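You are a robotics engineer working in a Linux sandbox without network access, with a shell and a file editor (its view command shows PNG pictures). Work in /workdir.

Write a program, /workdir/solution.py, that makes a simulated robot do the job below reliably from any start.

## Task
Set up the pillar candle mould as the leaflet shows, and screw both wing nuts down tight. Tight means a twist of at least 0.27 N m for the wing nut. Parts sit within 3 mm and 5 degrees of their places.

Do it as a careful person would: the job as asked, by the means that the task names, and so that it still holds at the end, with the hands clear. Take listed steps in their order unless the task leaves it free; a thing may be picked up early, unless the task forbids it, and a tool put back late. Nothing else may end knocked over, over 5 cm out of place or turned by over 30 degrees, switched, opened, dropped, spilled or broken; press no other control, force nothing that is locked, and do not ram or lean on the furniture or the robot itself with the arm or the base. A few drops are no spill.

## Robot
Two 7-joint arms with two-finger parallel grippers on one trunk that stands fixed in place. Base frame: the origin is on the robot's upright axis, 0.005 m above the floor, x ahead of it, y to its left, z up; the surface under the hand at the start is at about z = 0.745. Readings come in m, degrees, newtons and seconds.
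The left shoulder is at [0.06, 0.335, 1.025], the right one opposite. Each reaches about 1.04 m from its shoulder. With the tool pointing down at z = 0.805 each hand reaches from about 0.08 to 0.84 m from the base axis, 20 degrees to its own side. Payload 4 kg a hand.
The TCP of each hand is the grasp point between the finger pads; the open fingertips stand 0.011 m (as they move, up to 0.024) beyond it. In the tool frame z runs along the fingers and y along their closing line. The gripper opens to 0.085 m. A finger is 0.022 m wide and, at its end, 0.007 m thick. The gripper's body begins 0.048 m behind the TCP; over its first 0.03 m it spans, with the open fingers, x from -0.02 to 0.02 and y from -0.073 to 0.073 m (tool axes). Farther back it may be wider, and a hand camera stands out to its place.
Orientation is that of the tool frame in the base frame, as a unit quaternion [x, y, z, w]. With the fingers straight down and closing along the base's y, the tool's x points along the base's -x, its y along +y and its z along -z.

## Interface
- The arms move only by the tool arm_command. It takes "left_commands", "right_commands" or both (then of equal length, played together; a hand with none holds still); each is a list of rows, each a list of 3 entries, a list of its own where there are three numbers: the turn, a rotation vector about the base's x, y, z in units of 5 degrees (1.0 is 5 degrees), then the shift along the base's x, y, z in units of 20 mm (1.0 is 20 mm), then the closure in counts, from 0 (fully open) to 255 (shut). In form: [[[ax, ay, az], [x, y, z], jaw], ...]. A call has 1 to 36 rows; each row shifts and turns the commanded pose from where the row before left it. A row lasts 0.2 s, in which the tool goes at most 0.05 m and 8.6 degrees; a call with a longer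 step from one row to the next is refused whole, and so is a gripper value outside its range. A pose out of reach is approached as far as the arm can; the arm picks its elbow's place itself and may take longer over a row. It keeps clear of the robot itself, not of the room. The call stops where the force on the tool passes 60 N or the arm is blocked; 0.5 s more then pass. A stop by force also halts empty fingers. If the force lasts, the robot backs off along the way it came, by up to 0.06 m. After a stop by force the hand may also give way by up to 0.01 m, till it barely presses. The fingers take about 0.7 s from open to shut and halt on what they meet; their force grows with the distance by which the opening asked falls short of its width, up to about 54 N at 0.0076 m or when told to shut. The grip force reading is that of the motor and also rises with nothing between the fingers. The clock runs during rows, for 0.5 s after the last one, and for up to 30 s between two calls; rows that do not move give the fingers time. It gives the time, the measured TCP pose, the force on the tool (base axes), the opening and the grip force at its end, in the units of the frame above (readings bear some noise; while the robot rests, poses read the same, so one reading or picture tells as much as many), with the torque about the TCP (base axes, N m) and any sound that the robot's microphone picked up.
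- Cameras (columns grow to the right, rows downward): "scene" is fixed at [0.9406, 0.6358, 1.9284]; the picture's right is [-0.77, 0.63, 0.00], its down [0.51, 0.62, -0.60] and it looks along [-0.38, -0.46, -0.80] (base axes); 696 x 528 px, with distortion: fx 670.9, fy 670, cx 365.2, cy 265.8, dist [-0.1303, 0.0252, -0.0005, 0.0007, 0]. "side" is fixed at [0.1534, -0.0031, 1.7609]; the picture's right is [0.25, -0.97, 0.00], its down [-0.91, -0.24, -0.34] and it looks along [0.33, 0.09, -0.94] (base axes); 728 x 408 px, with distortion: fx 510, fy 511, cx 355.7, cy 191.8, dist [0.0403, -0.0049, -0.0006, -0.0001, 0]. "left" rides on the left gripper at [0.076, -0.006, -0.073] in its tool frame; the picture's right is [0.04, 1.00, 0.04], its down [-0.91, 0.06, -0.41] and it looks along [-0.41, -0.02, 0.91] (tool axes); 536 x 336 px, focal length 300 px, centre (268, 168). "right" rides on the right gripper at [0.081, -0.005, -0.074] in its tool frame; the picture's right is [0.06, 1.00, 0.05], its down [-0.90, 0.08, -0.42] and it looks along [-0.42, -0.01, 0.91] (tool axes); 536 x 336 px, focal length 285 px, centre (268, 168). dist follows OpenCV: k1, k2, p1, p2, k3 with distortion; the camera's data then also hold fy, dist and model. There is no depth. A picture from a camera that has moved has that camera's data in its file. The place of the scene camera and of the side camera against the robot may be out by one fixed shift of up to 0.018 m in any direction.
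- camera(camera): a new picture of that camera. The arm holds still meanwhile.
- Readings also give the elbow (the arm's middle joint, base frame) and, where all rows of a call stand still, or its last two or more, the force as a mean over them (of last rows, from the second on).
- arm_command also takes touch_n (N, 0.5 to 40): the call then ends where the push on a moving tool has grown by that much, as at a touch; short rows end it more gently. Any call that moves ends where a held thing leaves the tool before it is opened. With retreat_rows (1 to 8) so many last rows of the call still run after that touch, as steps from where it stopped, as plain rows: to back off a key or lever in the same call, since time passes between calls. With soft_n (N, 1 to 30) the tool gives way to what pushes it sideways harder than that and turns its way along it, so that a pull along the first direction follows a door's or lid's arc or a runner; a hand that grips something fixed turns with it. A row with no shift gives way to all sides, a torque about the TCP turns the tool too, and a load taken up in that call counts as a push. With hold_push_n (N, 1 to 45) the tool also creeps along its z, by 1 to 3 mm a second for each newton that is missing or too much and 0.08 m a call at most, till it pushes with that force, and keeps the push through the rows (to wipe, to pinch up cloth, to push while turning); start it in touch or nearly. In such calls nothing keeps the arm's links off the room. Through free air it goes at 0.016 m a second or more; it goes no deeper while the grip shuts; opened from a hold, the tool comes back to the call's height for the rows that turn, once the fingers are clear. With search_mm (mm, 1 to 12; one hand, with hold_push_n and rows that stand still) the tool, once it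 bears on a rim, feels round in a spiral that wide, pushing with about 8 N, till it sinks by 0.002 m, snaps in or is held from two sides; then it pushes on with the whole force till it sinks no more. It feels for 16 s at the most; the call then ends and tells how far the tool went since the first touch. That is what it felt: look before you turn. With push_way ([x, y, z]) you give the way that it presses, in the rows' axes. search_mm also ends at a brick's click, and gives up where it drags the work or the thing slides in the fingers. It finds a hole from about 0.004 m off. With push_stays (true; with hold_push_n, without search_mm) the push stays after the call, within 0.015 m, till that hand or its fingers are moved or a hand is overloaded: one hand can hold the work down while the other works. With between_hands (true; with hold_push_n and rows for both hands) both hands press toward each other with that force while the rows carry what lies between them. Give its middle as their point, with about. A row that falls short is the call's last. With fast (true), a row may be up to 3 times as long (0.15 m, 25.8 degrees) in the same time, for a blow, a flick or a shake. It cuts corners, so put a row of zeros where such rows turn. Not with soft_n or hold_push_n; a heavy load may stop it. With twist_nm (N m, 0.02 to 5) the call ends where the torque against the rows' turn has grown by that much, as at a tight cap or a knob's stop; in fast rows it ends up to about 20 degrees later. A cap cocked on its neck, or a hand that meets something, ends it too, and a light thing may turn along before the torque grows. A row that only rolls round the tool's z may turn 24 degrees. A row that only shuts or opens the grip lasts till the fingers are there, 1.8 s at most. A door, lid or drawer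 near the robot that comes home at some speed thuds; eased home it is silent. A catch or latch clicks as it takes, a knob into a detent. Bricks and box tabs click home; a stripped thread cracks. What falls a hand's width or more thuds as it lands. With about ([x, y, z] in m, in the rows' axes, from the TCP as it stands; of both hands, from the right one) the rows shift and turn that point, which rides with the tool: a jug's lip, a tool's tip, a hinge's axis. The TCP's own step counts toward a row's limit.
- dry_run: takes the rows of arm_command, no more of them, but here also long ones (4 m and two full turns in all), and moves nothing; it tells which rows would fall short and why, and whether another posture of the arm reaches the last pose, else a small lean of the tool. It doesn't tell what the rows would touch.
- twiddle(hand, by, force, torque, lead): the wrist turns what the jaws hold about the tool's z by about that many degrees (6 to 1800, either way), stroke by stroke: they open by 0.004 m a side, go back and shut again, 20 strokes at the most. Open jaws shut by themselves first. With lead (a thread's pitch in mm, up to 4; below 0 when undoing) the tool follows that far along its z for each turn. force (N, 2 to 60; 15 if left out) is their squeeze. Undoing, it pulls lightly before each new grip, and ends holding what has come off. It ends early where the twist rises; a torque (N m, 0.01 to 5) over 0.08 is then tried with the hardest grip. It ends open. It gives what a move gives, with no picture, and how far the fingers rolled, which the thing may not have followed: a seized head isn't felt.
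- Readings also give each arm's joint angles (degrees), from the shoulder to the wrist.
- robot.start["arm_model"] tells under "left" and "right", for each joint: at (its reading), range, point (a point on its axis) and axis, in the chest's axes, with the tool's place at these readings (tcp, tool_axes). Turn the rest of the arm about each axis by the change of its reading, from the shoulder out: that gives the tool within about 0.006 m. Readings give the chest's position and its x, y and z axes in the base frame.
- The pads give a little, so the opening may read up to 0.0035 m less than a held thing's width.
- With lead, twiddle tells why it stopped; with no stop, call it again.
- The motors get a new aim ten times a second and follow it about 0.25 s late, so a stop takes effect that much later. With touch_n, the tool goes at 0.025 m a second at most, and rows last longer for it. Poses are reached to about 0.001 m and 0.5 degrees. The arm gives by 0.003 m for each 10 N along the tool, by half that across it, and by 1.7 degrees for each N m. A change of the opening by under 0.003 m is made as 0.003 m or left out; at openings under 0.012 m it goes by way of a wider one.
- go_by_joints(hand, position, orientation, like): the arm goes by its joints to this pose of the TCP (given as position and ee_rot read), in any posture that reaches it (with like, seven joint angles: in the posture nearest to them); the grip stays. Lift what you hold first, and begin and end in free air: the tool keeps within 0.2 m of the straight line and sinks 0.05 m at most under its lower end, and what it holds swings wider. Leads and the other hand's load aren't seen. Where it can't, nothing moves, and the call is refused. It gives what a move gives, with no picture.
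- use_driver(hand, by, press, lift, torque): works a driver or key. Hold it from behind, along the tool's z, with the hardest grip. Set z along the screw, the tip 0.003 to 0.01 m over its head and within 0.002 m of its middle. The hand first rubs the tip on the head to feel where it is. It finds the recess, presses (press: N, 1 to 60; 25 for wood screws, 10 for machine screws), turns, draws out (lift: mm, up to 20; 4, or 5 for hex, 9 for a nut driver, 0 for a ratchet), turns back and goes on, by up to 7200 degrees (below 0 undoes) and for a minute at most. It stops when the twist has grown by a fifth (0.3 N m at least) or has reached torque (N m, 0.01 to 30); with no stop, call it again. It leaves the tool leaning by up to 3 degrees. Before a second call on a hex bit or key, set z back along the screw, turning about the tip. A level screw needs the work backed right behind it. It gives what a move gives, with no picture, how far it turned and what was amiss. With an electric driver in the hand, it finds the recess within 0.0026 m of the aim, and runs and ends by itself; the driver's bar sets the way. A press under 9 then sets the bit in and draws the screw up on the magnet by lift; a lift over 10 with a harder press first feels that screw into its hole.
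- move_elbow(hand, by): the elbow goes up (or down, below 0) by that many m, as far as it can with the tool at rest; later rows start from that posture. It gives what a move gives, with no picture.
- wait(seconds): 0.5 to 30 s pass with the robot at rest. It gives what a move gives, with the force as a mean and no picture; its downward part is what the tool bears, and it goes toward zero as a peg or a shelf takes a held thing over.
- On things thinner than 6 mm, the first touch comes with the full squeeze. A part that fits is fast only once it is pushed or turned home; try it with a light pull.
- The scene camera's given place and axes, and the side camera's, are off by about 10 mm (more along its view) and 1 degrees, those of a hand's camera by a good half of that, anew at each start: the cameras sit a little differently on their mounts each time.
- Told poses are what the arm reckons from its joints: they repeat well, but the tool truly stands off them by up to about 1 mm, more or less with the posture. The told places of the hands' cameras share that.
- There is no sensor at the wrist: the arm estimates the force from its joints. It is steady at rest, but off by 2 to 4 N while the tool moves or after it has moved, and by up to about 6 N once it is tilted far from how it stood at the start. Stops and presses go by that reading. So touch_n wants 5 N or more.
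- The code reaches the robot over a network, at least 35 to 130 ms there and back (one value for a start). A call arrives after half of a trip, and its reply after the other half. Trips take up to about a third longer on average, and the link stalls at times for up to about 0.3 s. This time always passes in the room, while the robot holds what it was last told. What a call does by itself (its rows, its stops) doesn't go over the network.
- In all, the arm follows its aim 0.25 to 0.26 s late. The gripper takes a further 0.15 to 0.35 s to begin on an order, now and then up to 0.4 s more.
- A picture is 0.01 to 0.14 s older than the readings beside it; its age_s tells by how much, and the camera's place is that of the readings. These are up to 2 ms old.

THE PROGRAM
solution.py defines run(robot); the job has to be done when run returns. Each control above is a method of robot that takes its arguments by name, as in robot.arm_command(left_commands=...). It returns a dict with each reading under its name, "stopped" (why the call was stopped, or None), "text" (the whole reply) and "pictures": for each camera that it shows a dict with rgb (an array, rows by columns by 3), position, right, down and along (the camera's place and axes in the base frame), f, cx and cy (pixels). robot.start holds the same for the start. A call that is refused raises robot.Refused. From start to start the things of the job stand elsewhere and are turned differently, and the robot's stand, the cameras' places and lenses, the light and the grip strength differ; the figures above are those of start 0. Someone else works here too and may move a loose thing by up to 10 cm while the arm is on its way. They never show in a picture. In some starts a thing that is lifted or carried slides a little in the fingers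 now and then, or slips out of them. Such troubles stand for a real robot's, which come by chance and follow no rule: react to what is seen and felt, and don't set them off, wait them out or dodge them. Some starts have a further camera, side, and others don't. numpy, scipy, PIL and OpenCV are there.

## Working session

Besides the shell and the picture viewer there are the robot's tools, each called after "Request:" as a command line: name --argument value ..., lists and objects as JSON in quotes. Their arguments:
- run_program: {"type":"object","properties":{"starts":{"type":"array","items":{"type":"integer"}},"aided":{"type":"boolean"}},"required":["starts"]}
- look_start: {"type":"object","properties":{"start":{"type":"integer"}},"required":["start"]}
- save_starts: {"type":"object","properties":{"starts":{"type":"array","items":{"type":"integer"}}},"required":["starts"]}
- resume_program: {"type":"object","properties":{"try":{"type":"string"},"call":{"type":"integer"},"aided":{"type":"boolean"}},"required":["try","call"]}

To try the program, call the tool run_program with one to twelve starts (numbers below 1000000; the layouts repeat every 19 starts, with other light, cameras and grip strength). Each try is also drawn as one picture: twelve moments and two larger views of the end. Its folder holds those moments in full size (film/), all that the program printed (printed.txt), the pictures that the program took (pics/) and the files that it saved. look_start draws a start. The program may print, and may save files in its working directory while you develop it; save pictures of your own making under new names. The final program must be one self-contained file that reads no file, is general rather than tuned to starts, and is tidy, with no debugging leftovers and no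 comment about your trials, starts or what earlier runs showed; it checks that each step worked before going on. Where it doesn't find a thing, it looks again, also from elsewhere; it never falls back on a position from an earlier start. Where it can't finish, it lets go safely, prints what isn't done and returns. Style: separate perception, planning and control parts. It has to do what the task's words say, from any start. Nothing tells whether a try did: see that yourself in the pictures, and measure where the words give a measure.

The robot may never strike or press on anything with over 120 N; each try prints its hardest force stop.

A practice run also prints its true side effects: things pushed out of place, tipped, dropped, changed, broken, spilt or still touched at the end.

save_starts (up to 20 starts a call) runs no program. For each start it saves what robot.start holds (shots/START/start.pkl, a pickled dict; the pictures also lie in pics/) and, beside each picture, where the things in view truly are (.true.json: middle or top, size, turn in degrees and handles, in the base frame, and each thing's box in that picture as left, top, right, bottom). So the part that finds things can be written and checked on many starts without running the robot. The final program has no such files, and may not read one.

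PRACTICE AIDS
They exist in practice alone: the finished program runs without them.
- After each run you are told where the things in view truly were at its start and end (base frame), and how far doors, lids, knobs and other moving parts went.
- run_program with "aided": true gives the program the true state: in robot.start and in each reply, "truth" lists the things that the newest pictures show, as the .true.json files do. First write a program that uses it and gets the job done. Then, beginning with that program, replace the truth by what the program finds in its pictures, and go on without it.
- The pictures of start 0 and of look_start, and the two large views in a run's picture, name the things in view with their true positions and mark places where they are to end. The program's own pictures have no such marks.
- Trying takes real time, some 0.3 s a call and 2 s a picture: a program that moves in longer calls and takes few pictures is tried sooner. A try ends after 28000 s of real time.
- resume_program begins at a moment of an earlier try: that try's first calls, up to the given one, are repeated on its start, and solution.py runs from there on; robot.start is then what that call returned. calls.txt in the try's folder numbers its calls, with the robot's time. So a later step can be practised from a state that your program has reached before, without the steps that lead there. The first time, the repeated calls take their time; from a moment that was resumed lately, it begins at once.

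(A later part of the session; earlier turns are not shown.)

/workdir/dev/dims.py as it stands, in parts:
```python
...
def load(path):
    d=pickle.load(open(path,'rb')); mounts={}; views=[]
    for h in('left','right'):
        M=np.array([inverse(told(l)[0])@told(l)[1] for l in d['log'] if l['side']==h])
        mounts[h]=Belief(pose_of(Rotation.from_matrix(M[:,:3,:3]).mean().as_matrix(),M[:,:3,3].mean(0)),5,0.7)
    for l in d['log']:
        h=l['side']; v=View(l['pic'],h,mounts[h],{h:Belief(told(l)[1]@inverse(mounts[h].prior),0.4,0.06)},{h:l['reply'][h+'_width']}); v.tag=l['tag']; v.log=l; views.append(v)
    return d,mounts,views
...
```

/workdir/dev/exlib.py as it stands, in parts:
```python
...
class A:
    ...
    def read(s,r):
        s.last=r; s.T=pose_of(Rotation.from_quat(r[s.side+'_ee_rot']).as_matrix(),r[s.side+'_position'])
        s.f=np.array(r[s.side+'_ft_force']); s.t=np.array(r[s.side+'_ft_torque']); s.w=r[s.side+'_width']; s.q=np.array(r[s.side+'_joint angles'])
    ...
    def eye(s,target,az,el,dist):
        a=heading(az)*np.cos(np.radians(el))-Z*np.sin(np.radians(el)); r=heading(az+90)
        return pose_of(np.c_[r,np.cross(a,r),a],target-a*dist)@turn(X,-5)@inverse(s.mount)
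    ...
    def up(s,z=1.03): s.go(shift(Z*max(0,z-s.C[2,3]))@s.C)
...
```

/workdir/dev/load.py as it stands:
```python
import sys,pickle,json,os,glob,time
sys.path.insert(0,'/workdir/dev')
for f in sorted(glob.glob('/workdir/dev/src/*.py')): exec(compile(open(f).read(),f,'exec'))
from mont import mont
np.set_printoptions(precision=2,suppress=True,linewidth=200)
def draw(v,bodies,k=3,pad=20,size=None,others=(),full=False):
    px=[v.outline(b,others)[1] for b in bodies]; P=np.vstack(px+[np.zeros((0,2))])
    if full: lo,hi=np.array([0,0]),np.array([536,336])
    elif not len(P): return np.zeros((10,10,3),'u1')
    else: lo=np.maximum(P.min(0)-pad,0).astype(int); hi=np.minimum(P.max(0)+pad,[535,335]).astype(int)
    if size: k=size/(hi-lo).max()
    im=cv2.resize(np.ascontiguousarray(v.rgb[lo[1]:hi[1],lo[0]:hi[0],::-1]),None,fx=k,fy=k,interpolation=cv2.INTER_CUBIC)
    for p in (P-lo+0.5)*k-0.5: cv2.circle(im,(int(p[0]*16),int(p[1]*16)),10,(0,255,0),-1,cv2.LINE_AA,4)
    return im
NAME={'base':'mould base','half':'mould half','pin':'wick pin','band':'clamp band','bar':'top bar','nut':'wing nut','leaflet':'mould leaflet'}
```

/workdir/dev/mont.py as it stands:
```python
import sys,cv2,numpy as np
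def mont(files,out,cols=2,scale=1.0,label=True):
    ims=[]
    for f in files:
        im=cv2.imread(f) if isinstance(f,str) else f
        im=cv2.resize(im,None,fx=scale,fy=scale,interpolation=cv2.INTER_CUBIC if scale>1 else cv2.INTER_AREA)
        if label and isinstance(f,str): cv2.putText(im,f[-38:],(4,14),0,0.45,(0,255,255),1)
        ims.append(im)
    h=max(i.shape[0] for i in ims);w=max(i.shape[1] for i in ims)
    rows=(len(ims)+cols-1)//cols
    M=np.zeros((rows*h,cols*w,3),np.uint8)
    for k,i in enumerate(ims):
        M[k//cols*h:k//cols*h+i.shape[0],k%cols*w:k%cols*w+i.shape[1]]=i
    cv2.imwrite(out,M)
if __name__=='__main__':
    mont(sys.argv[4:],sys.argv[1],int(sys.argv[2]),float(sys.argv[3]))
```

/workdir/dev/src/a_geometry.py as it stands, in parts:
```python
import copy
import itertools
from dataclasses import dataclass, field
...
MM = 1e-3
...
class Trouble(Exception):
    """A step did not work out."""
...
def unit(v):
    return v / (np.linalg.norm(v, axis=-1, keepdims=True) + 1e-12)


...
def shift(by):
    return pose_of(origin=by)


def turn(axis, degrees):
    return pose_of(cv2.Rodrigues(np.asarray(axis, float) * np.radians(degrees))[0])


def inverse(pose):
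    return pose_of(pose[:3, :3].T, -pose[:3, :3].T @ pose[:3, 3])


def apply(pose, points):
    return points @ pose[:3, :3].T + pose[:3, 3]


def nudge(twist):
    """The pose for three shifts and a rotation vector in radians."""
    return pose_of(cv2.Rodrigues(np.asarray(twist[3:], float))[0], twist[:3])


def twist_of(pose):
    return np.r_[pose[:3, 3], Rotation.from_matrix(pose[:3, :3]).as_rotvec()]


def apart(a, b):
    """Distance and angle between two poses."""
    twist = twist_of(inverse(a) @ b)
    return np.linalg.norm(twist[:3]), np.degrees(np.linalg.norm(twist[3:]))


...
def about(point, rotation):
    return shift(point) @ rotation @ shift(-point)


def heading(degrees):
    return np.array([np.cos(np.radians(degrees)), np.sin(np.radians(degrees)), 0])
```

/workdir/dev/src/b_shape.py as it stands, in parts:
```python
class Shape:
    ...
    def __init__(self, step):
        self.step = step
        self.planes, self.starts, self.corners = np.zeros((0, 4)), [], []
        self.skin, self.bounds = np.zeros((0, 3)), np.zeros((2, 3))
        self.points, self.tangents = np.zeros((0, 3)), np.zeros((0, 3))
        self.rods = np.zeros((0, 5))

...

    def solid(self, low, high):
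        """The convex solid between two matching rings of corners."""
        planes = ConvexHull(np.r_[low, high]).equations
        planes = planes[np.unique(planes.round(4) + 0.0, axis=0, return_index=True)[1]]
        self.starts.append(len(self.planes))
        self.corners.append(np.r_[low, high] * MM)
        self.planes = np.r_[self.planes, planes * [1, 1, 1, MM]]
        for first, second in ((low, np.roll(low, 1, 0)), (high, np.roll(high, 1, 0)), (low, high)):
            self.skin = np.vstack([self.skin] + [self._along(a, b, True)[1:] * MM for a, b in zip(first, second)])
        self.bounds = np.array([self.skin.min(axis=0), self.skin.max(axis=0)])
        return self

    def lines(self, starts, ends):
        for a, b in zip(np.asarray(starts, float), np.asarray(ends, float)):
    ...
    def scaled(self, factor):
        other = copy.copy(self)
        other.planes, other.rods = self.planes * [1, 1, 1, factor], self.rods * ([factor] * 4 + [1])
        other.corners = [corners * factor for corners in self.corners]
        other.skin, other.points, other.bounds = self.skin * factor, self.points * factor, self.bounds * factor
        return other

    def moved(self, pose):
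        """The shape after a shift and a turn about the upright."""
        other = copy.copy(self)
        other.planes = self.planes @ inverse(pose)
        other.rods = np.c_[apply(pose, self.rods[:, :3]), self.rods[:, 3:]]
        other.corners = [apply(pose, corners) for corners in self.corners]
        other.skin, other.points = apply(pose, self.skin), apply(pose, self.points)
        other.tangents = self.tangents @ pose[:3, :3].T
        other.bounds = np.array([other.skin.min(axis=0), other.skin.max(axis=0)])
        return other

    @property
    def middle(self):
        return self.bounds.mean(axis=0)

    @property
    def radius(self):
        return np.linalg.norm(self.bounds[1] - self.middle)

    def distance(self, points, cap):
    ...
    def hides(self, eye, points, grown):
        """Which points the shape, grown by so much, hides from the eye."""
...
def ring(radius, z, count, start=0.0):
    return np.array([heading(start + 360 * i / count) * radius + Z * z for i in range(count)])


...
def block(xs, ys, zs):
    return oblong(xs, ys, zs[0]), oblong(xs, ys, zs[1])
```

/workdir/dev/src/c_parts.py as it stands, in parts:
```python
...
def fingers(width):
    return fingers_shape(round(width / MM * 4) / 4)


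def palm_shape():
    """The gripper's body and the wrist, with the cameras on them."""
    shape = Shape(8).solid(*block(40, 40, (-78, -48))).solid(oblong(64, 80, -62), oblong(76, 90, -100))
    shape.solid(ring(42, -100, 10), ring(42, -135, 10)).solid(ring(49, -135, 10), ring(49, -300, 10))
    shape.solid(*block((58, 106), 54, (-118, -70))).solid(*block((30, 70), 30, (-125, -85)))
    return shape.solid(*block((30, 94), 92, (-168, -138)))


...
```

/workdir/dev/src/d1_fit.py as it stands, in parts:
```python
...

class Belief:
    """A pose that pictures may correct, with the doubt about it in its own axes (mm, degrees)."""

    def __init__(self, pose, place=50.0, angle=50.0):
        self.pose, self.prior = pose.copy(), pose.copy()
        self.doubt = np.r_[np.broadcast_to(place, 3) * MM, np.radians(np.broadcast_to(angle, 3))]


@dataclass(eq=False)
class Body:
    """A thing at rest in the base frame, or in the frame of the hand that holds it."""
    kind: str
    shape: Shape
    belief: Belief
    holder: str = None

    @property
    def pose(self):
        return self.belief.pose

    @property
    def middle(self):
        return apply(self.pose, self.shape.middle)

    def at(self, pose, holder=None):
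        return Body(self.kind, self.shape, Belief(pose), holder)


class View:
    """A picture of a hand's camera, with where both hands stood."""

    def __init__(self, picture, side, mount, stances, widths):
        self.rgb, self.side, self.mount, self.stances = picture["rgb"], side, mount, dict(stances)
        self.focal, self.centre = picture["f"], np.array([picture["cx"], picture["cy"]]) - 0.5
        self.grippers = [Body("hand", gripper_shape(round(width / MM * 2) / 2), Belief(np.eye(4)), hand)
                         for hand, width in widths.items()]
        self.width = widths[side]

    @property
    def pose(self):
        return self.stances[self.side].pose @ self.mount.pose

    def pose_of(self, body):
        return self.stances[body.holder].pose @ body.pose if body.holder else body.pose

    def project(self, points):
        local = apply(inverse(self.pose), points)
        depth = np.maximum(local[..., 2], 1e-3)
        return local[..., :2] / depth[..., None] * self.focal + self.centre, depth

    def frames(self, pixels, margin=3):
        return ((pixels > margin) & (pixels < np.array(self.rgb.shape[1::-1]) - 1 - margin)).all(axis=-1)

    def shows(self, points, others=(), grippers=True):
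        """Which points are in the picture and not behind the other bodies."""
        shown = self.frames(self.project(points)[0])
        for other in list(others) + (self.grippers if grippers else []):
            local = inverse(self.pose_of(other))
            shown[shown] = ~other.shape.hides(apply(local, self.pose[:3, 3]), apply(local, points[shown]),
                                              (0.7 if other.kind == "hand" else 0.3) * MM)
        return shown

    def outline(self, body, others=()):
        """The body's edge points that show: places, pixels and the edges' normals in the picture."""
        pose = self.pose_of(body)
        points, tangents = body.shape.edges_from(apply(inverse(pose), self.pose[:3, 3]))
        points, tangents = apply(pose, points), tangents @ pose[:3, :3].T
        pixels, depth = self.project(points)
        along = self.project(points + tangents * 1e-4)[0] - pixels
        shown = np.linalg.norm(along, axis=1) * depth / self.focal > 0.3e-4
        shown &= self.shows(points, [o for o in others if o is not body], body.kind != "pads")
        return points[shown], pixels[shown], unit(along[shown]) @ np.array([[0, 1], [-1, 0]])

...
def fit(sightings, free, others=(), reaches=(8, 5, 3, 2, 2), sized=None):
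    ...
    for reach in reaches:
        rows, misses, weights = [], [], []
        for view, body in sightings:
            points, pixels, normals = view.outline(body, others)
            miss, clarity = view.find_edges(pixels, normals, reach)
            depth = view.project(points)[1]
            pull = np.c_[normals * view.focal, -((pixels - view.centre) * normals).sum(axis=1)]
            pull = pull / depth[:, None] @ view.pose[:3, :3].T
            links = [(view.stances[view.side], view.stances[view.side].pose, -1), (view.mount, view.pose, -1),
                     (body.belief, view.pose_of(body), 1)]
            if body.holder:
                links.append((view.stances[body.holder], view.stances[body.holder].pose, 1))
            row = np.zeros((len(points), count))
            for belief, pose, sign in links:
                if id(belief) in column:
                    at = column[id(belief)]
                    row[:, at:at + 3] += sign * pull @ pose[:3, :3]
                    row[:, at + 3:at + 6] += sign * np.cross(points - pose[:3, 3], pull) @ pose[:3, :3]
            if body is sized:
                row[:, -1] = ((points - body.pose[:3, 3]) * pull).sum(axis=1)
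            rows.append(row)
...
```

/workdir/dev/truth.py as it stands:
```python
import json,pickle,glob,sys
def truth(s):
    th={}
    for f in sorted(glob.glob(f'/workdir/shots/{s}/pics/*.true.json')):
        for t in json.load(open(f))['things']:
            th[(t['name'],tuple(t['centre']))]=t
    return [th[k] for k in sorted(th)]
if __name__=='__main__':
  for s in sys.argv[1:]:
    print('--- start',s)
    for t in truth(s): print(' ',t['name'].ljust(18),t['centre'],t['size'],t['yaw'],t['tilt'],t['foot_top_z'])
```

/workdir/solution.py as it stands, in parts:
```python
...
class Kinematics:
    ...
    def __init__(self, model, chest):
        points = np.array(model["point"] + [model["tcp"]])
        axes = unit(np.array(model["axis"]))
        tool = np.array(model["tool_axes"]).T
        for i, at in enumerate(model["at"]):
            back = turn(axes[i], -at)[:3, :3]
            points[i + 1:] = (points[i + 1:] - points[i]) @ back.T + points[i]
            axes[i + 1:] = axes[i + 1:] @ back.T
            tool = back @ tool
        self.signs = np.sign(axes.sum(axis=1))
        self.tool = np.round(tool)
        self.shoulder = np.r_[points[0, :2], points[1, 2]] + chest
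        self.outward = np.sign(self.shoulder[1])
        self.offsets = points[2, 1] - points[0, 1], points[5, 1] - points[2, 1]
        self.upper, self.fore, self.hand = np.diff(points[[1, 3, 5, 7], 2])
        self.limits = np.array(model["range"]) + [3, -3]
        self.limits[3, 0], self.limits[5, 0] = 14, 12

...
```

View /workdir/start0/pics/000_scene.png

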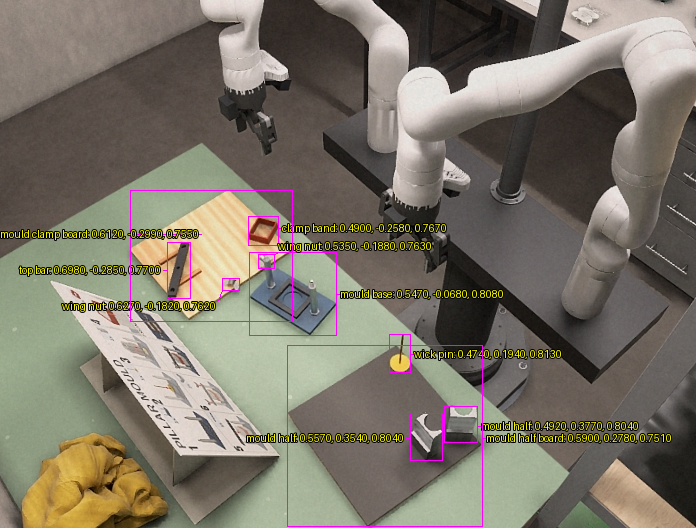

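```bash
cd /workdir && python3 - <<'EOF'
import re
p='dev/src/b_shape.py'; s=open(p).read()
s=s.replace('''        self.skin, self.bounds = np.zeros((0, 3)), np.zeros((2, 3))
''','''        self.skin, self.bounds, self.middle, self.radius = np.zeros((0, 3)), np.zeros((2, 3)), np.zeros(3), 0.0
''')
s=s.replace('''    def solid(self, low, high):''','''    def _measured(self):
        self.bounds = np.array([self.skin.min(axis=0), self.skin.max(axis=0)])
        self.middle = self.bounds.mean(axis=0)
        self.radius = np.linalg.norm(self.skin - self.middle, axis=1).max()
        return self

    def solid(self, low, high):''')
s=s.replace('''        self.bounds = np.array([self.skin.min(axis=0), self.skin.max(axis=0)])
        return self

    def lines''','''        return self._measured()

    def lines''')
s=s.replace('''        other.skin, other.points, other.bounds = self.skin * factor, self.points * factor, self.bounds * factor
        return other
''','''        other.skin, other.points = self.skin * factor, self.points * factor
        return other._measured()
''')
s=s.replace('''        other.bounds = np.array([other.skin.min(axis=0), other.skin.max(axis=0)])
        return other

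    @property
    def middle(self):
        return self.bounds.mean(axis=0)

    @property
    def radius(self):
        return np.linalg.norm(self.bounds[1] - self.middle)
''','''        return other._measured()
''')
open(p,'w').write(s)

p='dev/src/c_parts.py'; s=open(p).read()
s=s.replace('''    shape.solid(ring(42, -100, 10), ring(42, -135, 10)).solid(ring(49, -135, 10), ring(49, -300, 10))
    shape.solid(*block((58, 106), 54, (-118, -70))).solid(*block((30, 70), 30, (-125, -85)))
    return shape.solid(*block((30, 94), 92, (-168, -138)))''','''    shape.solid(ring(42, -100, 10), ring(42, -135, 10)).solid(ring(48, -135, 10), ring(48, -250, 10))
    shape.solid(ring(48, -250, 10), ring(60, -360, 10))
    shape.solid(*block((58, 106), 54, (-118, -70))).solid(*block((-55, 70), 40, (-125, -80)))
    return shape.solid(*block((30, 94), 92, (-168, -138)))''')
open(p,'w').write(s)

p='dev/src/d1_fit.py'; s=open(p).read()
a=s.index('@dataclass(eq=False)\nclass Body'); b=s.index('    def project(self')
s=s[:a]+'''@dataclass(eq=False)
class Body:
    """A thing at rest in the base frame or, while it is held, in the tool frame."""
    kind: str
    shape: Shape
    belief: Belief
    held: bool = False

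    @property
    def pose(self):
        return self.belief.pose

    @property
    def middle(self):
        return apply(self.pose, self.shape.middle)

    def at(self, pose, *doubt, held=False):
        return Body(self.kind, self.shape, Belief(pose, *doubt), held)


def camera_pose(picture):
    axes = Rotation.from_matrix(np.c_[picture["right"], picture["down"], picture["along"]]).as_matrix()
    return pose_of(axes, picture["position"])


class View:
    """A picture of a hand's camera. The mount is the camera's pose on the tool, the stance the tool's."""

    def __init__(self, picture, mount, width):
        self.rgb, self.mount = picture["rgb"], mount
        self.focal, self.centre = picture["f"], np.array([picture["cx"], picture["cy"]]) - 0.5
        self.stance = Belief(camera_pose(picture) @ inverse(mount.prior), 0.4, 0.06)
        self.fingers = Body("fingers", fingers(width), Belief(np.eye(4)), held=True)

    @property
    def pose(self):
        return self.stance.pose @ self.mount.pose

    def pose_of(self, body):
        return self.stance.pose @ body.pose if body.held else body.pose

'''+s[b:]
a=s.index('    def shows(self'); b=s.index('    def outline(self')
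s=s[:a]+'''    def shows(self, points, others):
        """Which points are in the picture and not behind the other bodies."""
        shown = self.frames(self.project(points)[0])
        for other in others:
            local = inverse(self.pose_of(other))
            shown[shown] = ~other.shape.hides(apply(local, self.pose[:3, 3]), apply(local, points[shown]),
                                              HALO.get(other.kind, 0.3) * MM)
        return shown

'''+s[b:]
s=s.replace('''self.shows(points, [o for o in others if o is not body], body.kind != "pads")''','''self.shows(points, [other for other in (*others, self.fingers) if other is not body])''')
s=s.replace('''            links = [(view.stances[view.side], view.stances[view.side].pose, -1), (view.mount, view.pose, -1),
                     (body.belief, view.pose_of(body), 1)]
            if body.holder:
                links.append((view.stances[body.holder], view.stances[body.holder].pose, 1))
''','''            links = [(view.mount, view.pose, -1), (body.belief, view.pose_of(body), 1)]
            if not body.held:
                links.append((view.stance, view.stance.pose, -1))
''')
s=s.replace('''class Belief:''','''HALO = {"fingers": 0.7, "board": -1.5, "stick": -0.5}


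class Belief:''')
open(p,'w').write(s)
EOF
cat > dev/src/e_kinematics.py <<'EOF'
# ======================================================================
# Planning: postures, ways, views and grasps
# ======================================================================

class Kinematics:
    """Closed-form kinematics of one arm, with the elbow up."""

    TWISTS = np.arange(-105.0, 106.0, 15.0)

    def __init__(self, model, chest):
        points = np.array(model["point"] + [model["tcp"]])
        axes = unit(np.array(model["axis"]))
        tool = np.array(model["tool_axes"]).T
        for i, at in enumerate(model["at"]):
            back = turn(axes[i], -at)[:3, :3]
            points[i + 1:] = (points[i + 1:] - points[i]) @ back.T + points[i]
            axes[i + 1:] = axes[i + 1:] @ back.T
            tool = back @ tool
        self.signs = np.sign(axes.sum(axis=1))
        self.tool = np.round(tool)
        self.shoulder = np.r_[points[0, :2], points[1, 2]] + chest
        self.outward = np.sign(self.shoulder[1])
        self.offsets = points[2, 1] - points[0, 1], points[5, 1] - points[2, 1]
        self.upper, self.fore, self.hand = np.diff(points[[1, 3, 5, 7], 2])
        self.limits = np.array(model["range"]) + [3, -3]
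        self.limits[3, 0], self.limits[6] = 8, (-155, 155)
        self.elbow_room = 0.055

    def forward(self, joints):
        a = np.asarray(joints) * self.signs
        return (shift(self.shoulder) @ turn(Z, a[0]) @ turn(Y, a[1]) @ shift(Y * self.offsets[0]) @ turn(Z, a[2])
                @ shift(Y * self.offsets[1] + Z * self.upper) @ turn(Y, a[3]) @ shift(Z * self.fore)
                @ turn(Z, a[4]) @ turn(Y, a[5]) @ turn(Z, a[6]) @ pose_of(self.tool, Z * self.hand))

    def postures(self, tools):
        """Joints and discomfort (infinite out of reach) for each tool pose and each twist of the upper arm."""
        tools = np.asarray(tools)
        a, b = self.offsets
        wrist = (tools[:, :3, 3] - tools[:, :3, 2] * self.hand - self.shoulder)[:, None]
        t3 = np.broadcast_to(np.radians(self.TWISTS) * self.signs[2], (len(tools), len(self.TWISTS)))
        s3, c3 = np.sin(t3), np.cos(t3)
        rest = (wrist ** 2).sum(-1) - a * a - b * b - self.upper ** 2 - self.fore ** 2 - 2 * a * b * c3
        cos_part, sin_part = 2 * self.upper * self.fore, 2 * a * self.fore * s3
        with np.errstate(invalid="ignore"):
            t4 = np.arctan2(sin_part, cos_part) + np.arccos(rest / np.hypot(cos_part, sin_part))
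            out = self.fore * np.sin(t4)
            vx, vy, vz = out * c3 - b * s3, a + out * s3 + b * c3, self.upper + self.fore * np.cos(t4)
            t2 = np.arccos(wrist[..., 2] / np.hypot(vx, vz)) - np.arctan2(vx, vz)
            t1 = np.arctan2(wrist[..., 1], wrist[..., 0]) - np.arctan2(vy, vx * np.cos(t2) + vz * np.sin(t2))
            upper = self._turns(2, t1) @ self._turns(1, t2) @ self._turns(2, t3)
            m = np.swapaxes(upper @ self._turns(1, t4), -1, -2) @ (tools[:, None, :3, :3] @ self.tool.T)
            flip = np.where(abs(np.arctan2(m[..., 1, 2], m[..., 0, 2])) > 2, -1, 1)
            t5 = np.arctan2(flip * m[..., 1, 2], flip * m[..., 0, 2])
            t6 = flip * np.arccos(np.clip(m[..., 2, 2], -1, 1))
            t7 = np.arctan2(flip * m[..., 2, 1], -flip * m[..., 2, 0])
            joints = np.degrees(np.stack([t1, t2, t3, t4, t5, t6, t7], -1)) * self.signs
            return joints, self._discomfort(joints, upper[..., 2] * self.upper, wrist)

    def _discomfort(self, joints, elbow, wrist):
        margins = np.minimum(joints - self.limits[:, 0], self.limits[:, 1] - joints)
        side = unit(np.cross(Z, wrist))
        swivel = np.degrees(np.arctan2((elbow * side).sum(-1), (elbow * np.cross(unit(wrist), side)).sum(-1)))
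        discomfort = (((swivel * self.outward - 10) / 45) ** 2 + (joints[..., 6] / 200) ** 2
                      + 2 * (np.clip(1 - margins / 20, 0, 1) ** 2).sum(-1))
        elbow_out = elbow[..., 1] * self.outward
        possible = ((margins.min(-1) > 0) & (elbow_out < self.elbow_room) & (elbow[..., 2] > 0)
                    & (wrist[..., 0] > 0.05) & (abs(swivel) < 70) & (abs(joints[..., 0]) < 110))
        return np.where(possible, discomfort, np.inf)

    @staticmethod
    def _turns(axis, angles):
        i, j = (axis + 1) % 3, (axis + 2) % 3
        m = np.zeros(angles.shape + (3, 3))
        m[..., axis, axis] = 1
        m[..., i, i] = m[..., j, j] = np.cos(angles)
        m[..., j, i] = np.sin(angles)
        m[..., i, j] = -m[..., j, i]
        return m

    def solve(self, tools, near=None, stride=120.0):
        """The best posture for each tool pose and its cost, which counts the joints' way from near."""
        joints, cost = self.postures(tools)
        if near is not None:
            cost = cost + np.nan_to_num(abs(joints - near)).max(axis=-1) / stride
        best = np.arange(len(joints)), cost.argmin(axis=1)
        return joints[best], cost[best]


EOF
cat > /tmp/t.py <<'EOF'
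exec(open('/workdir/dev/load.py').read())
for s in (0,4,11,17):
    d=pickle.load(open(f'/workdir/shots/{s}/start.pkl','rb'))
    for h in('left','right'):
        k=Kinematics(d['arm_model'][h],np.array(d['chest position']))
        T=pose_of(Rotation.from_quat(d[h+'_ee_rot']).as_matrix(),d[h+'_position']); M=inverse(T)@camera_pose(d['pictures'][h])
        print(s,h,T[:3,3],d[h+'_joint angles'],apart(k.forward(d[h+'_joint angles']),T),d['pictures'][h]['f'],k.signs,k.shoulder)
        if s==0:
          for q in ([0,-25,0,110,0,90,0],[0,-25,0,110,0,60,0],[35,-25,0,110,0,50,0],[0,-10,0,100,0,60,0],[35,-5,0,95,0,55,0]):
            C=k.forward(q)@M; print('   ',q,k.forward(q)[:3,3],C[:3,3],C[:3,2],C[:3,3]-C[:3,2]*(C[2,3]-.75)/C[2,2])
EOF
python3 /tmp/t.py
```

```text
0 left [0.43 0.16 1.05] [-1.5, 18.0, -36.2, 87.4, 10.8, 78.2, 144.4] (np.float64(0.0008485816862974837), np.float64(0.11729230135201663)) 300.1 [-1.  1.  1.  1.  1.  1.  1.] [0.06 0.33 1.02]
    [0, -25, 0, 110, 0, 90, 0] [0.22 0.33 1.13] [0.29 0.33 1.21] [-0.33  0.02 -0.94] [0.13 0.34 0.75]
    [0, -25, 0, 110, 0, 60, 0] [0.37 0.33 1.18] [0.39 0.33 1.29] [ 0.18  0.02 -0.98] [0.49 0.34 0.75]
    [35, -25, 0, 110, 0, 50, 0] [0.35 0.13 1.21] [0.35 0.13 1.32] [ 0.3  -0.19 -0.94] [0.54 0.02 0.75]
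    [0, -10, 0, 100, 0, 60, 0] [0.46 0.33 1.17] [0.49 0.33 1.27] [ 0.1   0.02 -1.  ] [0.54 0.34 0.75]
    [35, -5, 0, 95, 0, 55, 0] [0.43 0.07 1.19] [0.45 0.06 1.3 ] [ 0.16 -0.09 -0.98] [0.54 0.01 0.75]
0 right [ 0.47 -0.28  1.02] [-41.1, 40.5, -85.7, 92.2, 40.6, 85.5, 132.9] (np.float64(0.000608402323220663), np.float64(0.10171369425887888)) 285.4 [ 1.  1. -1.  1. -1.  1. -1.] [ 0.06 -0.33  1.02]
    [0, -25, 0, 110, 0, 90, 0] [ 0.22 -0.33  1.13] [ 0.3  -0.32  1.21] [-0.34  0.01 -0.94] [ 0.13 -0.32  0.75]
    [0, -25, 0, 110, 0, 60, 0] [ 0.37 -0.33  1.18] [ 0.4  -0.32  1.29] [ 0.17  0.01 -0.98] [ 0.49 -0.32  0.75]
    [35, -25, 0, 110, 0, 50, 0] [ 0.35 -0.13  1.21] [ 0.35 -0.12  1.32] [ 0.27  0.21 -0.94] [0.52 0.01 0.75]
    [0, -10, 0, 100, 0, 60, 0] [ 0.46 -0.33  1.17] [ 0.49 -0.32  1.28] [ 0.09  0.01 -1.  ] [ 0.53 -0.32  0.75]
    [35, -5, 0, 95, 0, 55, 0] [ 0.43 -0.07  1.19] [ 0.45 -0.05  1.3 ] [ 0.13  0.11 -0.98] [0.52 0.01 0.75]
4 left [0.45 0.09 1.09] [17.9, 21.6, -20.8, 73.8, 7.5, 85.9, 142.1] (np.float64(0.0004542094425063407), np.float64(0.04076978063722026)) 305.1 [-1.  1.  1.  1.  1.  1.  1.] [0.06 0.33 1.02]
4 right [ 0.51 -0.37  1.02] [37.2, 31.6, 69.1, 87.8, -29.8, 81.0, -146.2] (np.float64(0.0005259232472881666), np.float64(0.12317345718175235)) 321.6 [ 1.  1. -1.  1. -1.  1. -1.] [ 0.06 -0.33  1.02]
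11 left [ 0.54 -0.02  1.09] [34.2, 43.2, -4.1, 34.6, 2.8, 102.3, 143.3] (np.float64(0.0008069531619682564), np.float64(0.08154779701881909)) 307.5 [-1.  1.  1.  1.  1.  1.  1.] [0.06 0.33 1.02]
11 right [ 0.45 -0.44  1.08] [31.0, 19.3, 65.7, 86.9, -17.6, 85.1, -145.0] (np.float64(0.0005126524823352241), np.float64(0.045482975599904295)) 345.0 [ 1.  1. -1.  1. -1.  1. -1.] [ 0.06 -0.33  1.02]
17 left [0.45 0.11 1.08] [12.6, 20.2, -24.9, 77.5, 8.4, 84.1, 142.9] (np.float64(0.0003192500386304289), np.float64(0.02440722912886414)) 277.2 [-1.  1.  1.  1.  1.  1.  1.] [0.06 0.33 1.02]
17 right [ 0.47 -0.28  1.08] [-39.5, 31.2, -78.1, 83.5, 30.5, 89.4, 143.1] (np.float64(0.0006156008862754569), np.float64(0.08243305666670121)) 274.6 [ 1.  1. -1.  1. -1.  1. -1.] [ 0.06 -0.33  1.02]
```

```bash
cd /workdir && cat runs/*/printed.txt | grep -E "TEXT|STOP|REFUS" | sed -E 's/[-0-9.]+/N/g; s/\[ *N[ N]*\]//g' | cut -c1-420 | sed -E 's/^ +//' | sort | uniq -c | sort -rn | head -24; grep -E "grip|lift" runs/008_start20/printed.txt | cut -c1-230 | head -24
```

```text
     12 TEXT ["left joints allow a turn about the tool's z of: [N, N]", "stopped in row N (left hand): the force on the tool changed by as much as was asked; the commanded pose now lies on the row's line, as far along as the tool got"] ['stopped', 'text', 'clock', "left joints allow a turn about the tool's z of", 'stopped in row N (left hand)', 'truth', 'pictures']
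     10 TEXT ["right joints allow a turn about the tool's z of: [N, N]", "stopped in row N (right hand): the force on the tool changed by as much as was asked; the commanded pose now lies on the row's line, as far along as the tool got"] ['stopped', 'text', 'clock', "right joints allow a turn about the tool's z of", 'stopped in row N (right hand)', 'truth', 'pictures']
      7 N right STOP: p  err  f  t  w N g N stopped in row N (right hand): the force on the tool changed by as much as was asked; the commanded pose now lies on the row's line, as far along as the tool got
      6 N left STOP: p  err  f  t  w N g N stopped in row N (left hand): the force on the tool changed by as much as was asked; the commanded pose now lies on the row's line, as far along as the tool got
      5 TEXT ["right joints allow a turn about the tool's z of: [N, N]", 'stops so far: N, the hardest at N N', 'stopped in row N (right hand): the torque grew by the amount asked; the commanded pose is now the measured one'] ['stopped', 'text', 'clock', "right joints allow a turn about the tool's z of", 'stops so far', 'stopped in row N (right hand)', 'truth', 'pictures']
      4 TEXT ["right joints allow a turn about the tool's z of: [N, N]", 'stops so far: N, the hardest at N N'] ['stopped', 'text', 'clock', "right joints allow a turn about the tool's z of", 'stops so far', 'truth', 'pictures']
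      3 TEXT ["left joints allow a turn about the tool's z of: [N, N]"] ['stopped', 'text', 'clock', "left joints allow a turn about the tool's z of", 'truth', 'pictures']
      2 TEXT ['stops so far: N, the hardest at N N', 'fingers rolled: N', 'strokes: N'] ['stopped', 'text', 'clock', 'stops so far', 'fingers rolled', 'strokes', 'truth', 'pictures']
      1 TEXT ['stops so far: N, the hardest at N N', 'stopped (right hand): the force on the tool passed its limit at N N (the readings are from after the stop); the commanded pose is now the measured one'] ['stopped', 'text', 'clock', 'stops so far', 'stopped (right hand)', 'truth', 'pictures']
      1 TEXT ['right hand out of reach, approached as far as the arm can: row N (row N: joint N, N at its end (N is at the shoulder); short by N m and N degrees)', "right joints allow a turn about the tool's z of: [N, N]", 'stops so far: N, the hardest at N N'] ['stopped', 'text', 'clock', 'right hand out of reach, approached as far as the arm can', "right joints allow a turn about the tool's z of", 'stops so far', 'tru
      1 TEXT ['heard: thud', 'stopped (left hand): the held thing left the tool; the commanded pose is now the measured one'] ['stopped', 'text', 'clock', 'heard', 'stopped (left hand)', 'truth', 'pictures']
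      1 TEXT ["right joints allow a turn about the tool's z of: [N, N]"] ['stopped', 'text', 'clock', "right joints allow a turn about the tool's z of", 'truth', 'pictures']
      1 TEXT ["right joints allow a turn about the tool's z of: [N, N]", 'stops so far: N, the hardest at N N', "stopped in row N (right hand): the force on the tool changed by as much as was asked; the commanded pose now lies on the row's line, as far along as the tool got"] ['stopped', 'text', 'clock', "right joints allow a turn about the tool's z of", 'stops so far', 'stopped in row N (right hand)', 'truth', 'picture
      1 TEXT ["right joints allow a turn about the tool's z of: [N, N]", "stopped in row N (right hand): the force on the tool changed by as much as was asked (hand on the other arm); the commanded pose now lies on the row's line, as far along as the tool got"] ['stopped', 'text', 'clock', "right joints allow a turn about the tool's z of", 'stopped in row N (right hand)', 'truth', 'pictures']
      1 STOP stopped in row N (left hand): the arm was blocked; the commanded pose is now the measured one
      1 REFUSED it found no way there; nothing moved
      1 N right STOP: p  err  f  t  w N g N stopped in row N (right hand): the force on the tool changed by as much as was asked (hand on the other arm); the commanded pose now lies on the row's line, as far along as the tool got
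      1 N right JUMPSTOP: p  err  f  t  w N g N stopped (right hand): the force on the tool passed its limit at N N (the readings are from after the stop); the commanded pose is now the measured one
      1 N left JUMPSTOP: p  err  f  t  w N g N stopped (left hand): the held thing left the tool; the commanded pose is now the measured one
  12.5 left grip 20.0: p [ 643.9  299.2 1029.7] err [-0.1   0.2  -0.3  -0.09 -0.24  0.06] f [-0.4  0.3 -0.5] t [ 0.02  0.07 -0.02] w 0.02 g 0.0 None
  16.6 left grip 0.0: p [643.9 299.  883.4] err [-0.1   0.   -0.22  0.02 -0.23  0.06] f [0.  0.4 0.4] t [0.03 0.   0.12] w 0.004 g 67.8 None
   TRUE lifted wick pin [0.643, 0.298, 0.849] 12.0 0 [0.791, 0.906] {}
  17.9 left lift: p [643.3 298.7 913.7] err [-0.7  -0.3   0.08  0.02 -0.23  0.06] f [-0.3  1.3 -1.5] t [-0.21  0.02  0.06] w 0.004 g 67.8 None
  27.8 left grip 14.0: p [517.3 -42.  880.5] err [ 0.1  0.  -0.1  0.   0.   0. ] f [0.  0.1 0.9] t [0.05 0.04 0.27] w 0.0141 g 0.1 None
  39.5 left grip 64.8: p [ 421.   140.2 1029.9] err [ 0.43  0.07 -0.1  -0.09  0.07 -0.17] f [-1.4  0.7 -0.6] t [-0.05 -0.28  0.03] w 0.0653 g 0.1 None
  44.6 left grip 38.8: p [420.7 140.3 851.3] err [ 0.13  0.17  0.33 -0.09  0.07 -0.17] f [-0.8 -0.1 -1.6] t [-0.04 -0.09  0.15] w 0.0488 g 62.8 None
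   TRUE lifted mould half [0.42, 0.141, 0.817] 107.0 1 [0.768, 0.866] {}
   TRUE lifted mould half [0.646, 0.2, 0.81] 118.0 0 [0.761, 0.858] {}
  46.7 left lift: p [419.8 140.  880.6] err [-0.77 -0.13 -0.37 -0.09  0.07 -0.17] f [-0.8  0.9 -0.9] t [-0.15 -0.13 -0.03] w 0.0488 g 62.9 None
  57.9 left grip 58.8: p [505.2 -43.7 874.6] err [1.1 0.  0.2 0.  0.  0. ] f [-1.9  0.3  0.5] t [-0.08 -0.27  0.09] w 0.0589 g 0.1 None
  67.6 left grip 64.8: p [ 646.8  198.3 1030.1] err [-0.12  0.02  0.1  -0.26  0.02 -0.26] f [-2.3 -1.5 -0.9] t [ 0.28 -0.19  0.07] w 0.0648 g 0.0 None
  72.1 left grip 38.8: p [647.1 197.6 851.1] err [ 0.18 -0.68  0.13 -0.1   0.06 -0.26] f [-0.8 -1.6 -0.4] t [ 0.32 -0.1  -0.05] w 0.0488 g 64.4 None
   TRUE lifted mould half [0.503, -0.044, 0.811] -172.0 0 [0.762, 0.86] {}
   TRUE lifted mould half [0.645, 0.2, 0.839] 118.0 0 [0.791, 0.888] {}
  73.5 left lift: p [646.6 197.9 880.8] err [-0.32 -0.38 -0.17 -0.1   0.06 -0.26] f [ 0.   0.7 -1.1] t [-0.13 -0.1   0.13] w 0.0488 g 65.1 None
  84.7 left grip 58.8: p [529.  -40.2 852.5] err [ 1.    0.4  -0.1  -0.2  -0.47 -0.  ] f [-1.1 -0.6  0.5] t [ 0.13 -0.21 -0.02] w 0.0589 g 0.1 None
 109.7 right grip 71.7: p [ 376.1 -263.1 1030.2] err [ 0.1  -0.1   0.2  -0.17  0.19  0.1 ] f [0.4 1.  0.3] t [-0.03 -0.01 -0.16] w 0.0723 g 0.1 None
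 114.0 right grip 50.7: p [ 375.3 -263.1  796.9] err [-0.7  -0.1   0.04 -0.17  0.19  0.1 ] f [-0.7  0.4 -0.3] t [-0.09 -0.19  0.04] w 0.0552 g 41.2 None
   TRUE lifted clamp band [0.376, -0.263, 0.803] -147.0 0 [0.792, 0.814] {}
 115.3 right lift: p [ 375.8 -263.5  826.8] err [-0.2  -0.5  -0.06 -0.17  0.19  0.1 ] f [ 0.   1.  -1.8] t [-0.18 -0.17 -0.13] w 0.0552 g 40.1 None
 127.6 right grip 65.7: p [516.7 -42.4 840.7] err [ 0.   0.  -0.1  0.   0.   0. ] f [0.6 0.7 0.6] t [-0.09 -0.13 -0.17] w 0.0659 g 0.1 None
 136.4 right grip 35.5: p [ 575.3 -351.1 1029.6] err [ 0.3  -0.1  -0.4   0.16  0.01 -0.06] f [-0.5  1.3 -1.6] t [-0.15 -0.32 -0.15] w 0.036 g 0.1 None
 140.9 right grip 9.5: p [ 574.8 -350.6  793.1] err [-0.2   0.4   0.22  0.16  0.01 -0.06] f [1.9 0.5 0.6] t [ 0.01  0.05 -0.07] w 0.0195 g 61.7 None
```

```bash
cd /workdir && cat > dev/src/f1_ways.py <<'EOF'
DOWN = turn(Y, 180)


def touches(shape, pose, bodies, margin):
    """Whether the shape at this pose comes nearer than the margin to one of the bodies."""
    for body in bodies:
        local = inverse(body.pose) @ pose
        middle = apply(local, shape.middle)
        if np.linalg.norm(middle - np.clip(middle, *body.shape.bounds)) > shape.radius + margin:
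            continue
        if (body.shape.distance(apply(local, shape.skin), margin) < margin
                or shape.distance(apply(inverse(local), body.shape.skin), margin) < margin):
            return True
    return False


def hand_is_clear(tool, width, bodies, margin, load=None):
    return not (touches(fingers(width), tool, bodies, margin) or touches(PALM, tool, bodies, margin + 3 * MM)
                or (load and touches(load.shape, tool @ load.pose, bodies, margin)))


def between(start, end, share):
    """A pose on the straight way from start to end."""
    return start @ nudge(twist_of(inverse(start) @ end) * share)


def line_is_clear(start, end, width, bodies, margin, load=None):
    count = int(apart(start, end)[0] / 0.015) + 1
    return all(hand_is_clear(between(start, end, (i + 1) / count), width, bodies, margin, load) for i in range(count))


def within_reach(kinematics, tool):
    """The pose, leant toward the shoulder as little as the arm needs to reach it; None if no lean will do."""
    axis = unit(np.cross(tool[:3, 3] - kinematics.shoulder, Z))
    leant = [about(tool[:3, 3], turn(axis, angle)) @ tool for angle in (0, 2, 5, 9, 15, 24)]
    reached = np.isfinite(kinematics.solve(leant)[1])
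    return leant[reached.argmax()] if reached.any() else None


def find_route(arm, goal, bodies):
    """The lowest clear way to the goal: straight up to one pose, by the joints to another, straight down."""
    kinematics = arm.kinematics
    posture = kinematics.solve([goal], arm.joints)[0][0]
    for level in np.arange(min(arm.aim[2, 3], goal[2, 3]), 1.25, 0.02):
        first, last = (pose if pose[2, 3] >= level else within_reach(kinematics, shift(Z * (level - pose[2, 3])) @ pose)
                       for pose in (arm.aim, goal))
        if first is None or last is None:
            break
        begin = arm.joints if first is arm.aim else kinematics.solve([first], arm.joints, stride=5)[0][0]
        end = posture if last is goal else kinematics.solve([last], posture, stride=5)[0][0]
        way = np.linspace(begin, end, int(abs(end - begin).max() / 2.5) + 3)
        if all(hand_is_clear(kinematics.forward(joints), arm.width, bodies, 12 * MM, arm.load) for joints in way):
            if last is goal or line_is_clear(goal, last, arm.width, bodies, 0.5 * MM, arm.load):
                return first, last, end
    return None


@lru_cache(maxsize=None)
def viewing_attitudes():
    leans = [np.eye(4)] + [turn(heading(way), lean) for lean in (20, 40) for way in range(0, 360, 45)]
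    return np.array([lean @ turn(Z, roll) @ DOWN for lean in leans for roll in range(0, 360, 30)])


def viewpoints(arm, target, distance, slant, bodies, earlier=(), asides=(-0.4, 0, 0.4), marks=None):
    """Clear tool poses, best first, from which the camera sees the target at about this distance and slant.

    They differ from the earlier views. The asides tell how far off the picture's middle the target may
    lie, and the marks are points that should not be hidden.
    """
    mount, tools, costs = arm.mount.pose, [], []
    for aside, stretch in itertools.product(asides, (1, 1.3, 1.7)):
        tool = viewing_attitudes().copy()
        ray = tool[:, :3, :3] @ mount[:3, :3] @ unit(np.array([aside, -0.1, 1]))
        tool[:, :3, 3] = target - ray * distance * stretch - tool[:, :3, :3] @ mount[:3, 3]
        cost = ((np.degrees(np.arccos(-ray[:, 2])) - slant) / 15) ** 2 + 5 * (stretch - 1) + abs(aside) / 4
        for view in earlier:
            parallax = np.degrees(np.arccos(np.clip(ray @ unit(target - view.pose[:3, 3]), -1, 1)))
            cost += 8 * np.clip(1 - parallax / 50, 0, 1) ** 2
        tools.append(tool)
        costs.append(cost)
    tools, costs = np.concatenate(tools), np.concatenate(costs)
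    costs += arm.kinematics.solve(tools, arm.joints, stride=60)[1]
    marks = target[None] if marks is None else marks
    queue = sorted((cost, False, i) for i, cost in enumerate(costs) if np.isfinite(cost))
    while queue:
        cost, checked, i = heapq.heappop(queue)
        if checked:
            yield tools[i]
        elif hand_is_clear(tools[i], arm.width, bodies, 16 * MM):
            eye, hidden = (tools[i] @ mount)[:3, 3], np.zeros(len(marks), bool)
            for body in bodies:
                local = inverse(body.pose)
                if body.shape.distance(apply(local, marks), MM) > -MM / 2:
                    hidden |= body.shape.hides(apply(local, eye), apply(local, marks), -2 * MM)
            heapq.heappush(queue, (cost + 8 * hidden.mean(), True, i))


EOF
sed -i 's/^import itertools/import heapq\nimport itertools/' dev/src/a_geometry.py
cat > dev/src/g_arm.py <<'EOF'
# ======================================================================
# Control: one arm with its gripper and camera
# ======================================================================

WIDE_OPEN = 0.085


class Dropped(Trouble):
    """The held part has left the fingers."""


class Arm:
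    """aim is the tool pose last commanded, pose the measured one, load the body in the fingers."""

    def __init__(self, robot, side):
        self.robot, self.side = robot, side
        self.kinematics = Kinematics(robot.start["arm_model"][side], np.array(robot.start["chest position"]))
        self._read(robot.start)
        self.aim, self.opening, self.load = self.pose, self.width, None
        self.mount = Belief(inverse(self.pose) @ camera_pose(robot.camera(camera=side)["pictures"][side]), 5, 0.7)

    def _read(self, reply):
        def reading(name):
            return np.array(reply[f"{self.side}_{name}"], float)

        self.pose = pose_of(Rotation.from_quat(reading("ee_rot")).as_matrix(), reading("position"))
        self.force, self.torque, self.joints = reading("ft_force"), reading("ft_torque"), reading("joint angles")
        self.width = float(reading("width"))

    def _note(self, reply, expected=False):
        """Takes in a move's reply and tells whether the move ended at the touch or twist that was asked for."""
        self._read(reply)
        why = reply["stopped"]
        if why:
            self.aim = self.pose
            if "left the tool" in why:
                raise Dropped("the part left the fingers")
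            if not (expected and "asked" in why):
                raise Trouble(why)
        return bool(why)

    def _play(self, steps, **guard):
        jaw = float(np.clip((85.2 - self.opening / MM) / 0.336, 0, 255))
        rows = [[list(np.degrees(step[3:]) / 5), list(step[:3] / 0.02), jaw] for step in steps]
        return any(self._note(self.robot.arm_command(**{f"{self.side}_commands": rows[i:i + 36]}, **guard), bool(guard))
                   for i in range(0, len(rows), 36))

    def line(self, goal, pace=0.02, swing_pace=5.0, **guard):
        """Goes straight to the goal, by so much a row. Tells whether the guard ended the move early."""
        start, way = self.aim, goal[:3, 3] - self.aim[:3, 3]
        distance, angle = apart(start, goal)
        count = max(1, int(np.ceil(max(distance / pace, angle / swing_pace) - 1e-6)))
        self.aim = goal
        if self._play([np.r_[way, twist_of(goal @ inverse(start))[3:]] / count] * count, **guard):
            if "touch_n" in guard:
                self.aim = between(start, goal, (self.pose[:3, 3] - start[:3, 3]) @ way / distance ** 2)
            return True
        return False

    def move(self, goal, pace=0.02):
        """Goes straight through free air and makes sure that it arrived."""
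        self.line(goal, pace)
        distance, angle = apart(self.pose, goal)
        if distance > 6 * MM or angle > 4:
            self.aim = self.pose
            raise Trouble("the arm fell short of its aim")

    def jump(self, goal, joints):
        try:
            reply = self.robot.go_by_joints(hand=self.side, position=list(goal[:3, 3]), like=list(joints),
                                            orientation=list(Rotation.from_matrix(goal[:3, :3]).as_quat()))
        except self.robot.Refused as refusal:
            raise Trouble(f"the arm finds no way: {refusal}") from None
        self.aim = goal
        self._note(reply)

    def follow(self, route, goal):
        first, last, joints = route
        if first is not self.aim:
            self.move(first)
        self.jump(last, joints)
        if last is not goal:
            self.move(goal)

    def pause(self, rows=1):
        self._play([np.zeros(6)] * rows)

    def set_opening(self, opening):
        if abs(opening - self.opening) > MM:
            self.opening = min(opening, WIDE_OPEN)
            self.pause()

    def look(self):
        self.pause()
        return View(self.robot.camera(camera=self.side)["pictures"][self.side], self.mount, self.width)


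EOF
python3 dev/truth.py $(seq 0 18) | grep -E "start|base|leaflet" | awk '/start/{printf "\n%s ",$3;next}{ $1="";$2=""; printf "%s",$0}' | sed 's/\[0.42, 0.193, 0.265\]//' | cut -c1-170
```

```text
0   [0.547, -0.068, 0.808] [0.162, 0.092, 0.125] 105.0 0 [0.745, 0.87]
1   [0.517, -0.042, 0.814] [0.166, 0.093, 0.128] -172.0 0 [0.751, 0.878]  [0.782, -0.105, 0.883]  -96.0 0 [0.751, 1.016]
2   [0.551, 0.136, 0.812] [0.165, 0.093, 0.127] -145.0 0 [0.748, 0.875]  [0.783, 0.179, 0.881]  -83.0 0 [0.748, 1.014]
3   [0.544, -0.131, 0.819] [0.161, 0.091, 0.124] 72.0 0 [0.757, 0.881]
4   [0.464, -0.015, 0.824] [0.174, 0.098, 0.134] -151.0 0 [0.757, 0.891]  [0.787, -0.017, 0.89]  -96.0 0 [0.757, 1.023]
5   [0.64, 0.13, 0.805] [0.16, 0.09, 0.123] 149.0 0 [0.744, 0.867]
6   [0.492, 0.053, 0.814] [0.159, 0.09, 0.123] 114.0 0 [0.752, 0.875]  [0.793, 0.038, 0.885]  -84.0 0 [0.752, 1.018]
7   [0.608, -0.101, 0.808] [0.163, 0.092, 0.125] 161.0 0 [0.745, 0.871]
8   [0.518, -0.137, 0.822] [0.166, 0.094, 0.128] 160.0 0 [0.758, 0.886]  [0.751, -0.119, 0.891]  -91.0 0 [0.758, 1.024]
9   [0.577, 0.153, 0.808] [0.157, 0.089, 0.121] -164.0 0 [0.748, 0.869]
10   [0.441, -0.041, 0.815] [0.174, 0.099, 0.134] -100.0 0 [0.748, 0.882]  [0.716, -0.101, 0.881]  -92.0 0 [0.748, 1.013]
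11   [0.444, -0.151, 0.819] [0.166, 0.094, 0.128] -122.0 0 [0.755, 0.883]  [0.757, -0.151, 0.888]  -94.0 0 [0.755, 1.02]
12   [0.581, -0.037, 0.82] [0.159, 0.09, 0.123] 15.0 0 [0.759, 0.881]
13   [0.524, -0.129, 0.821] [0.163, 0.092, 0.125] -99.0 0 [0.759, 0.884]  [0.795, -0.123, 0.891]  -94.0 0 [0.759, 1.024]
14   [0.525, 0.068, 0.812] [0.174, 0.098, 0.134] -46.0 0 [0.745, 0.879]  [0.828, 0.089, 0.877]  -89.0 0 [0.745, 1.01]
15   [0.456, -0.007, 0.824] [0.172, 0.097, 0.133] 0.0 0 [0.757, 0.89]  [0.777, -0.053, 0.89]  -88.0 0 [0.757, 1.023]
16   [0.591, -0.095, 0.808] [0.169, 0.095, 0.13] 166.0 0 [0.743, 0.873]
17   [0.627, -0.06, 0.82] [0.171, 0.096, 0.131] 40.0 0 [0.754, 0.886]
18   [0.525, -0.014, 0.81] [0.161, 0.091, 0.124] 53.0 0 [0.749, 0.872]  [0.815, -0.025, 0.881]  -84.0 0 [0.748, 1.014]
```

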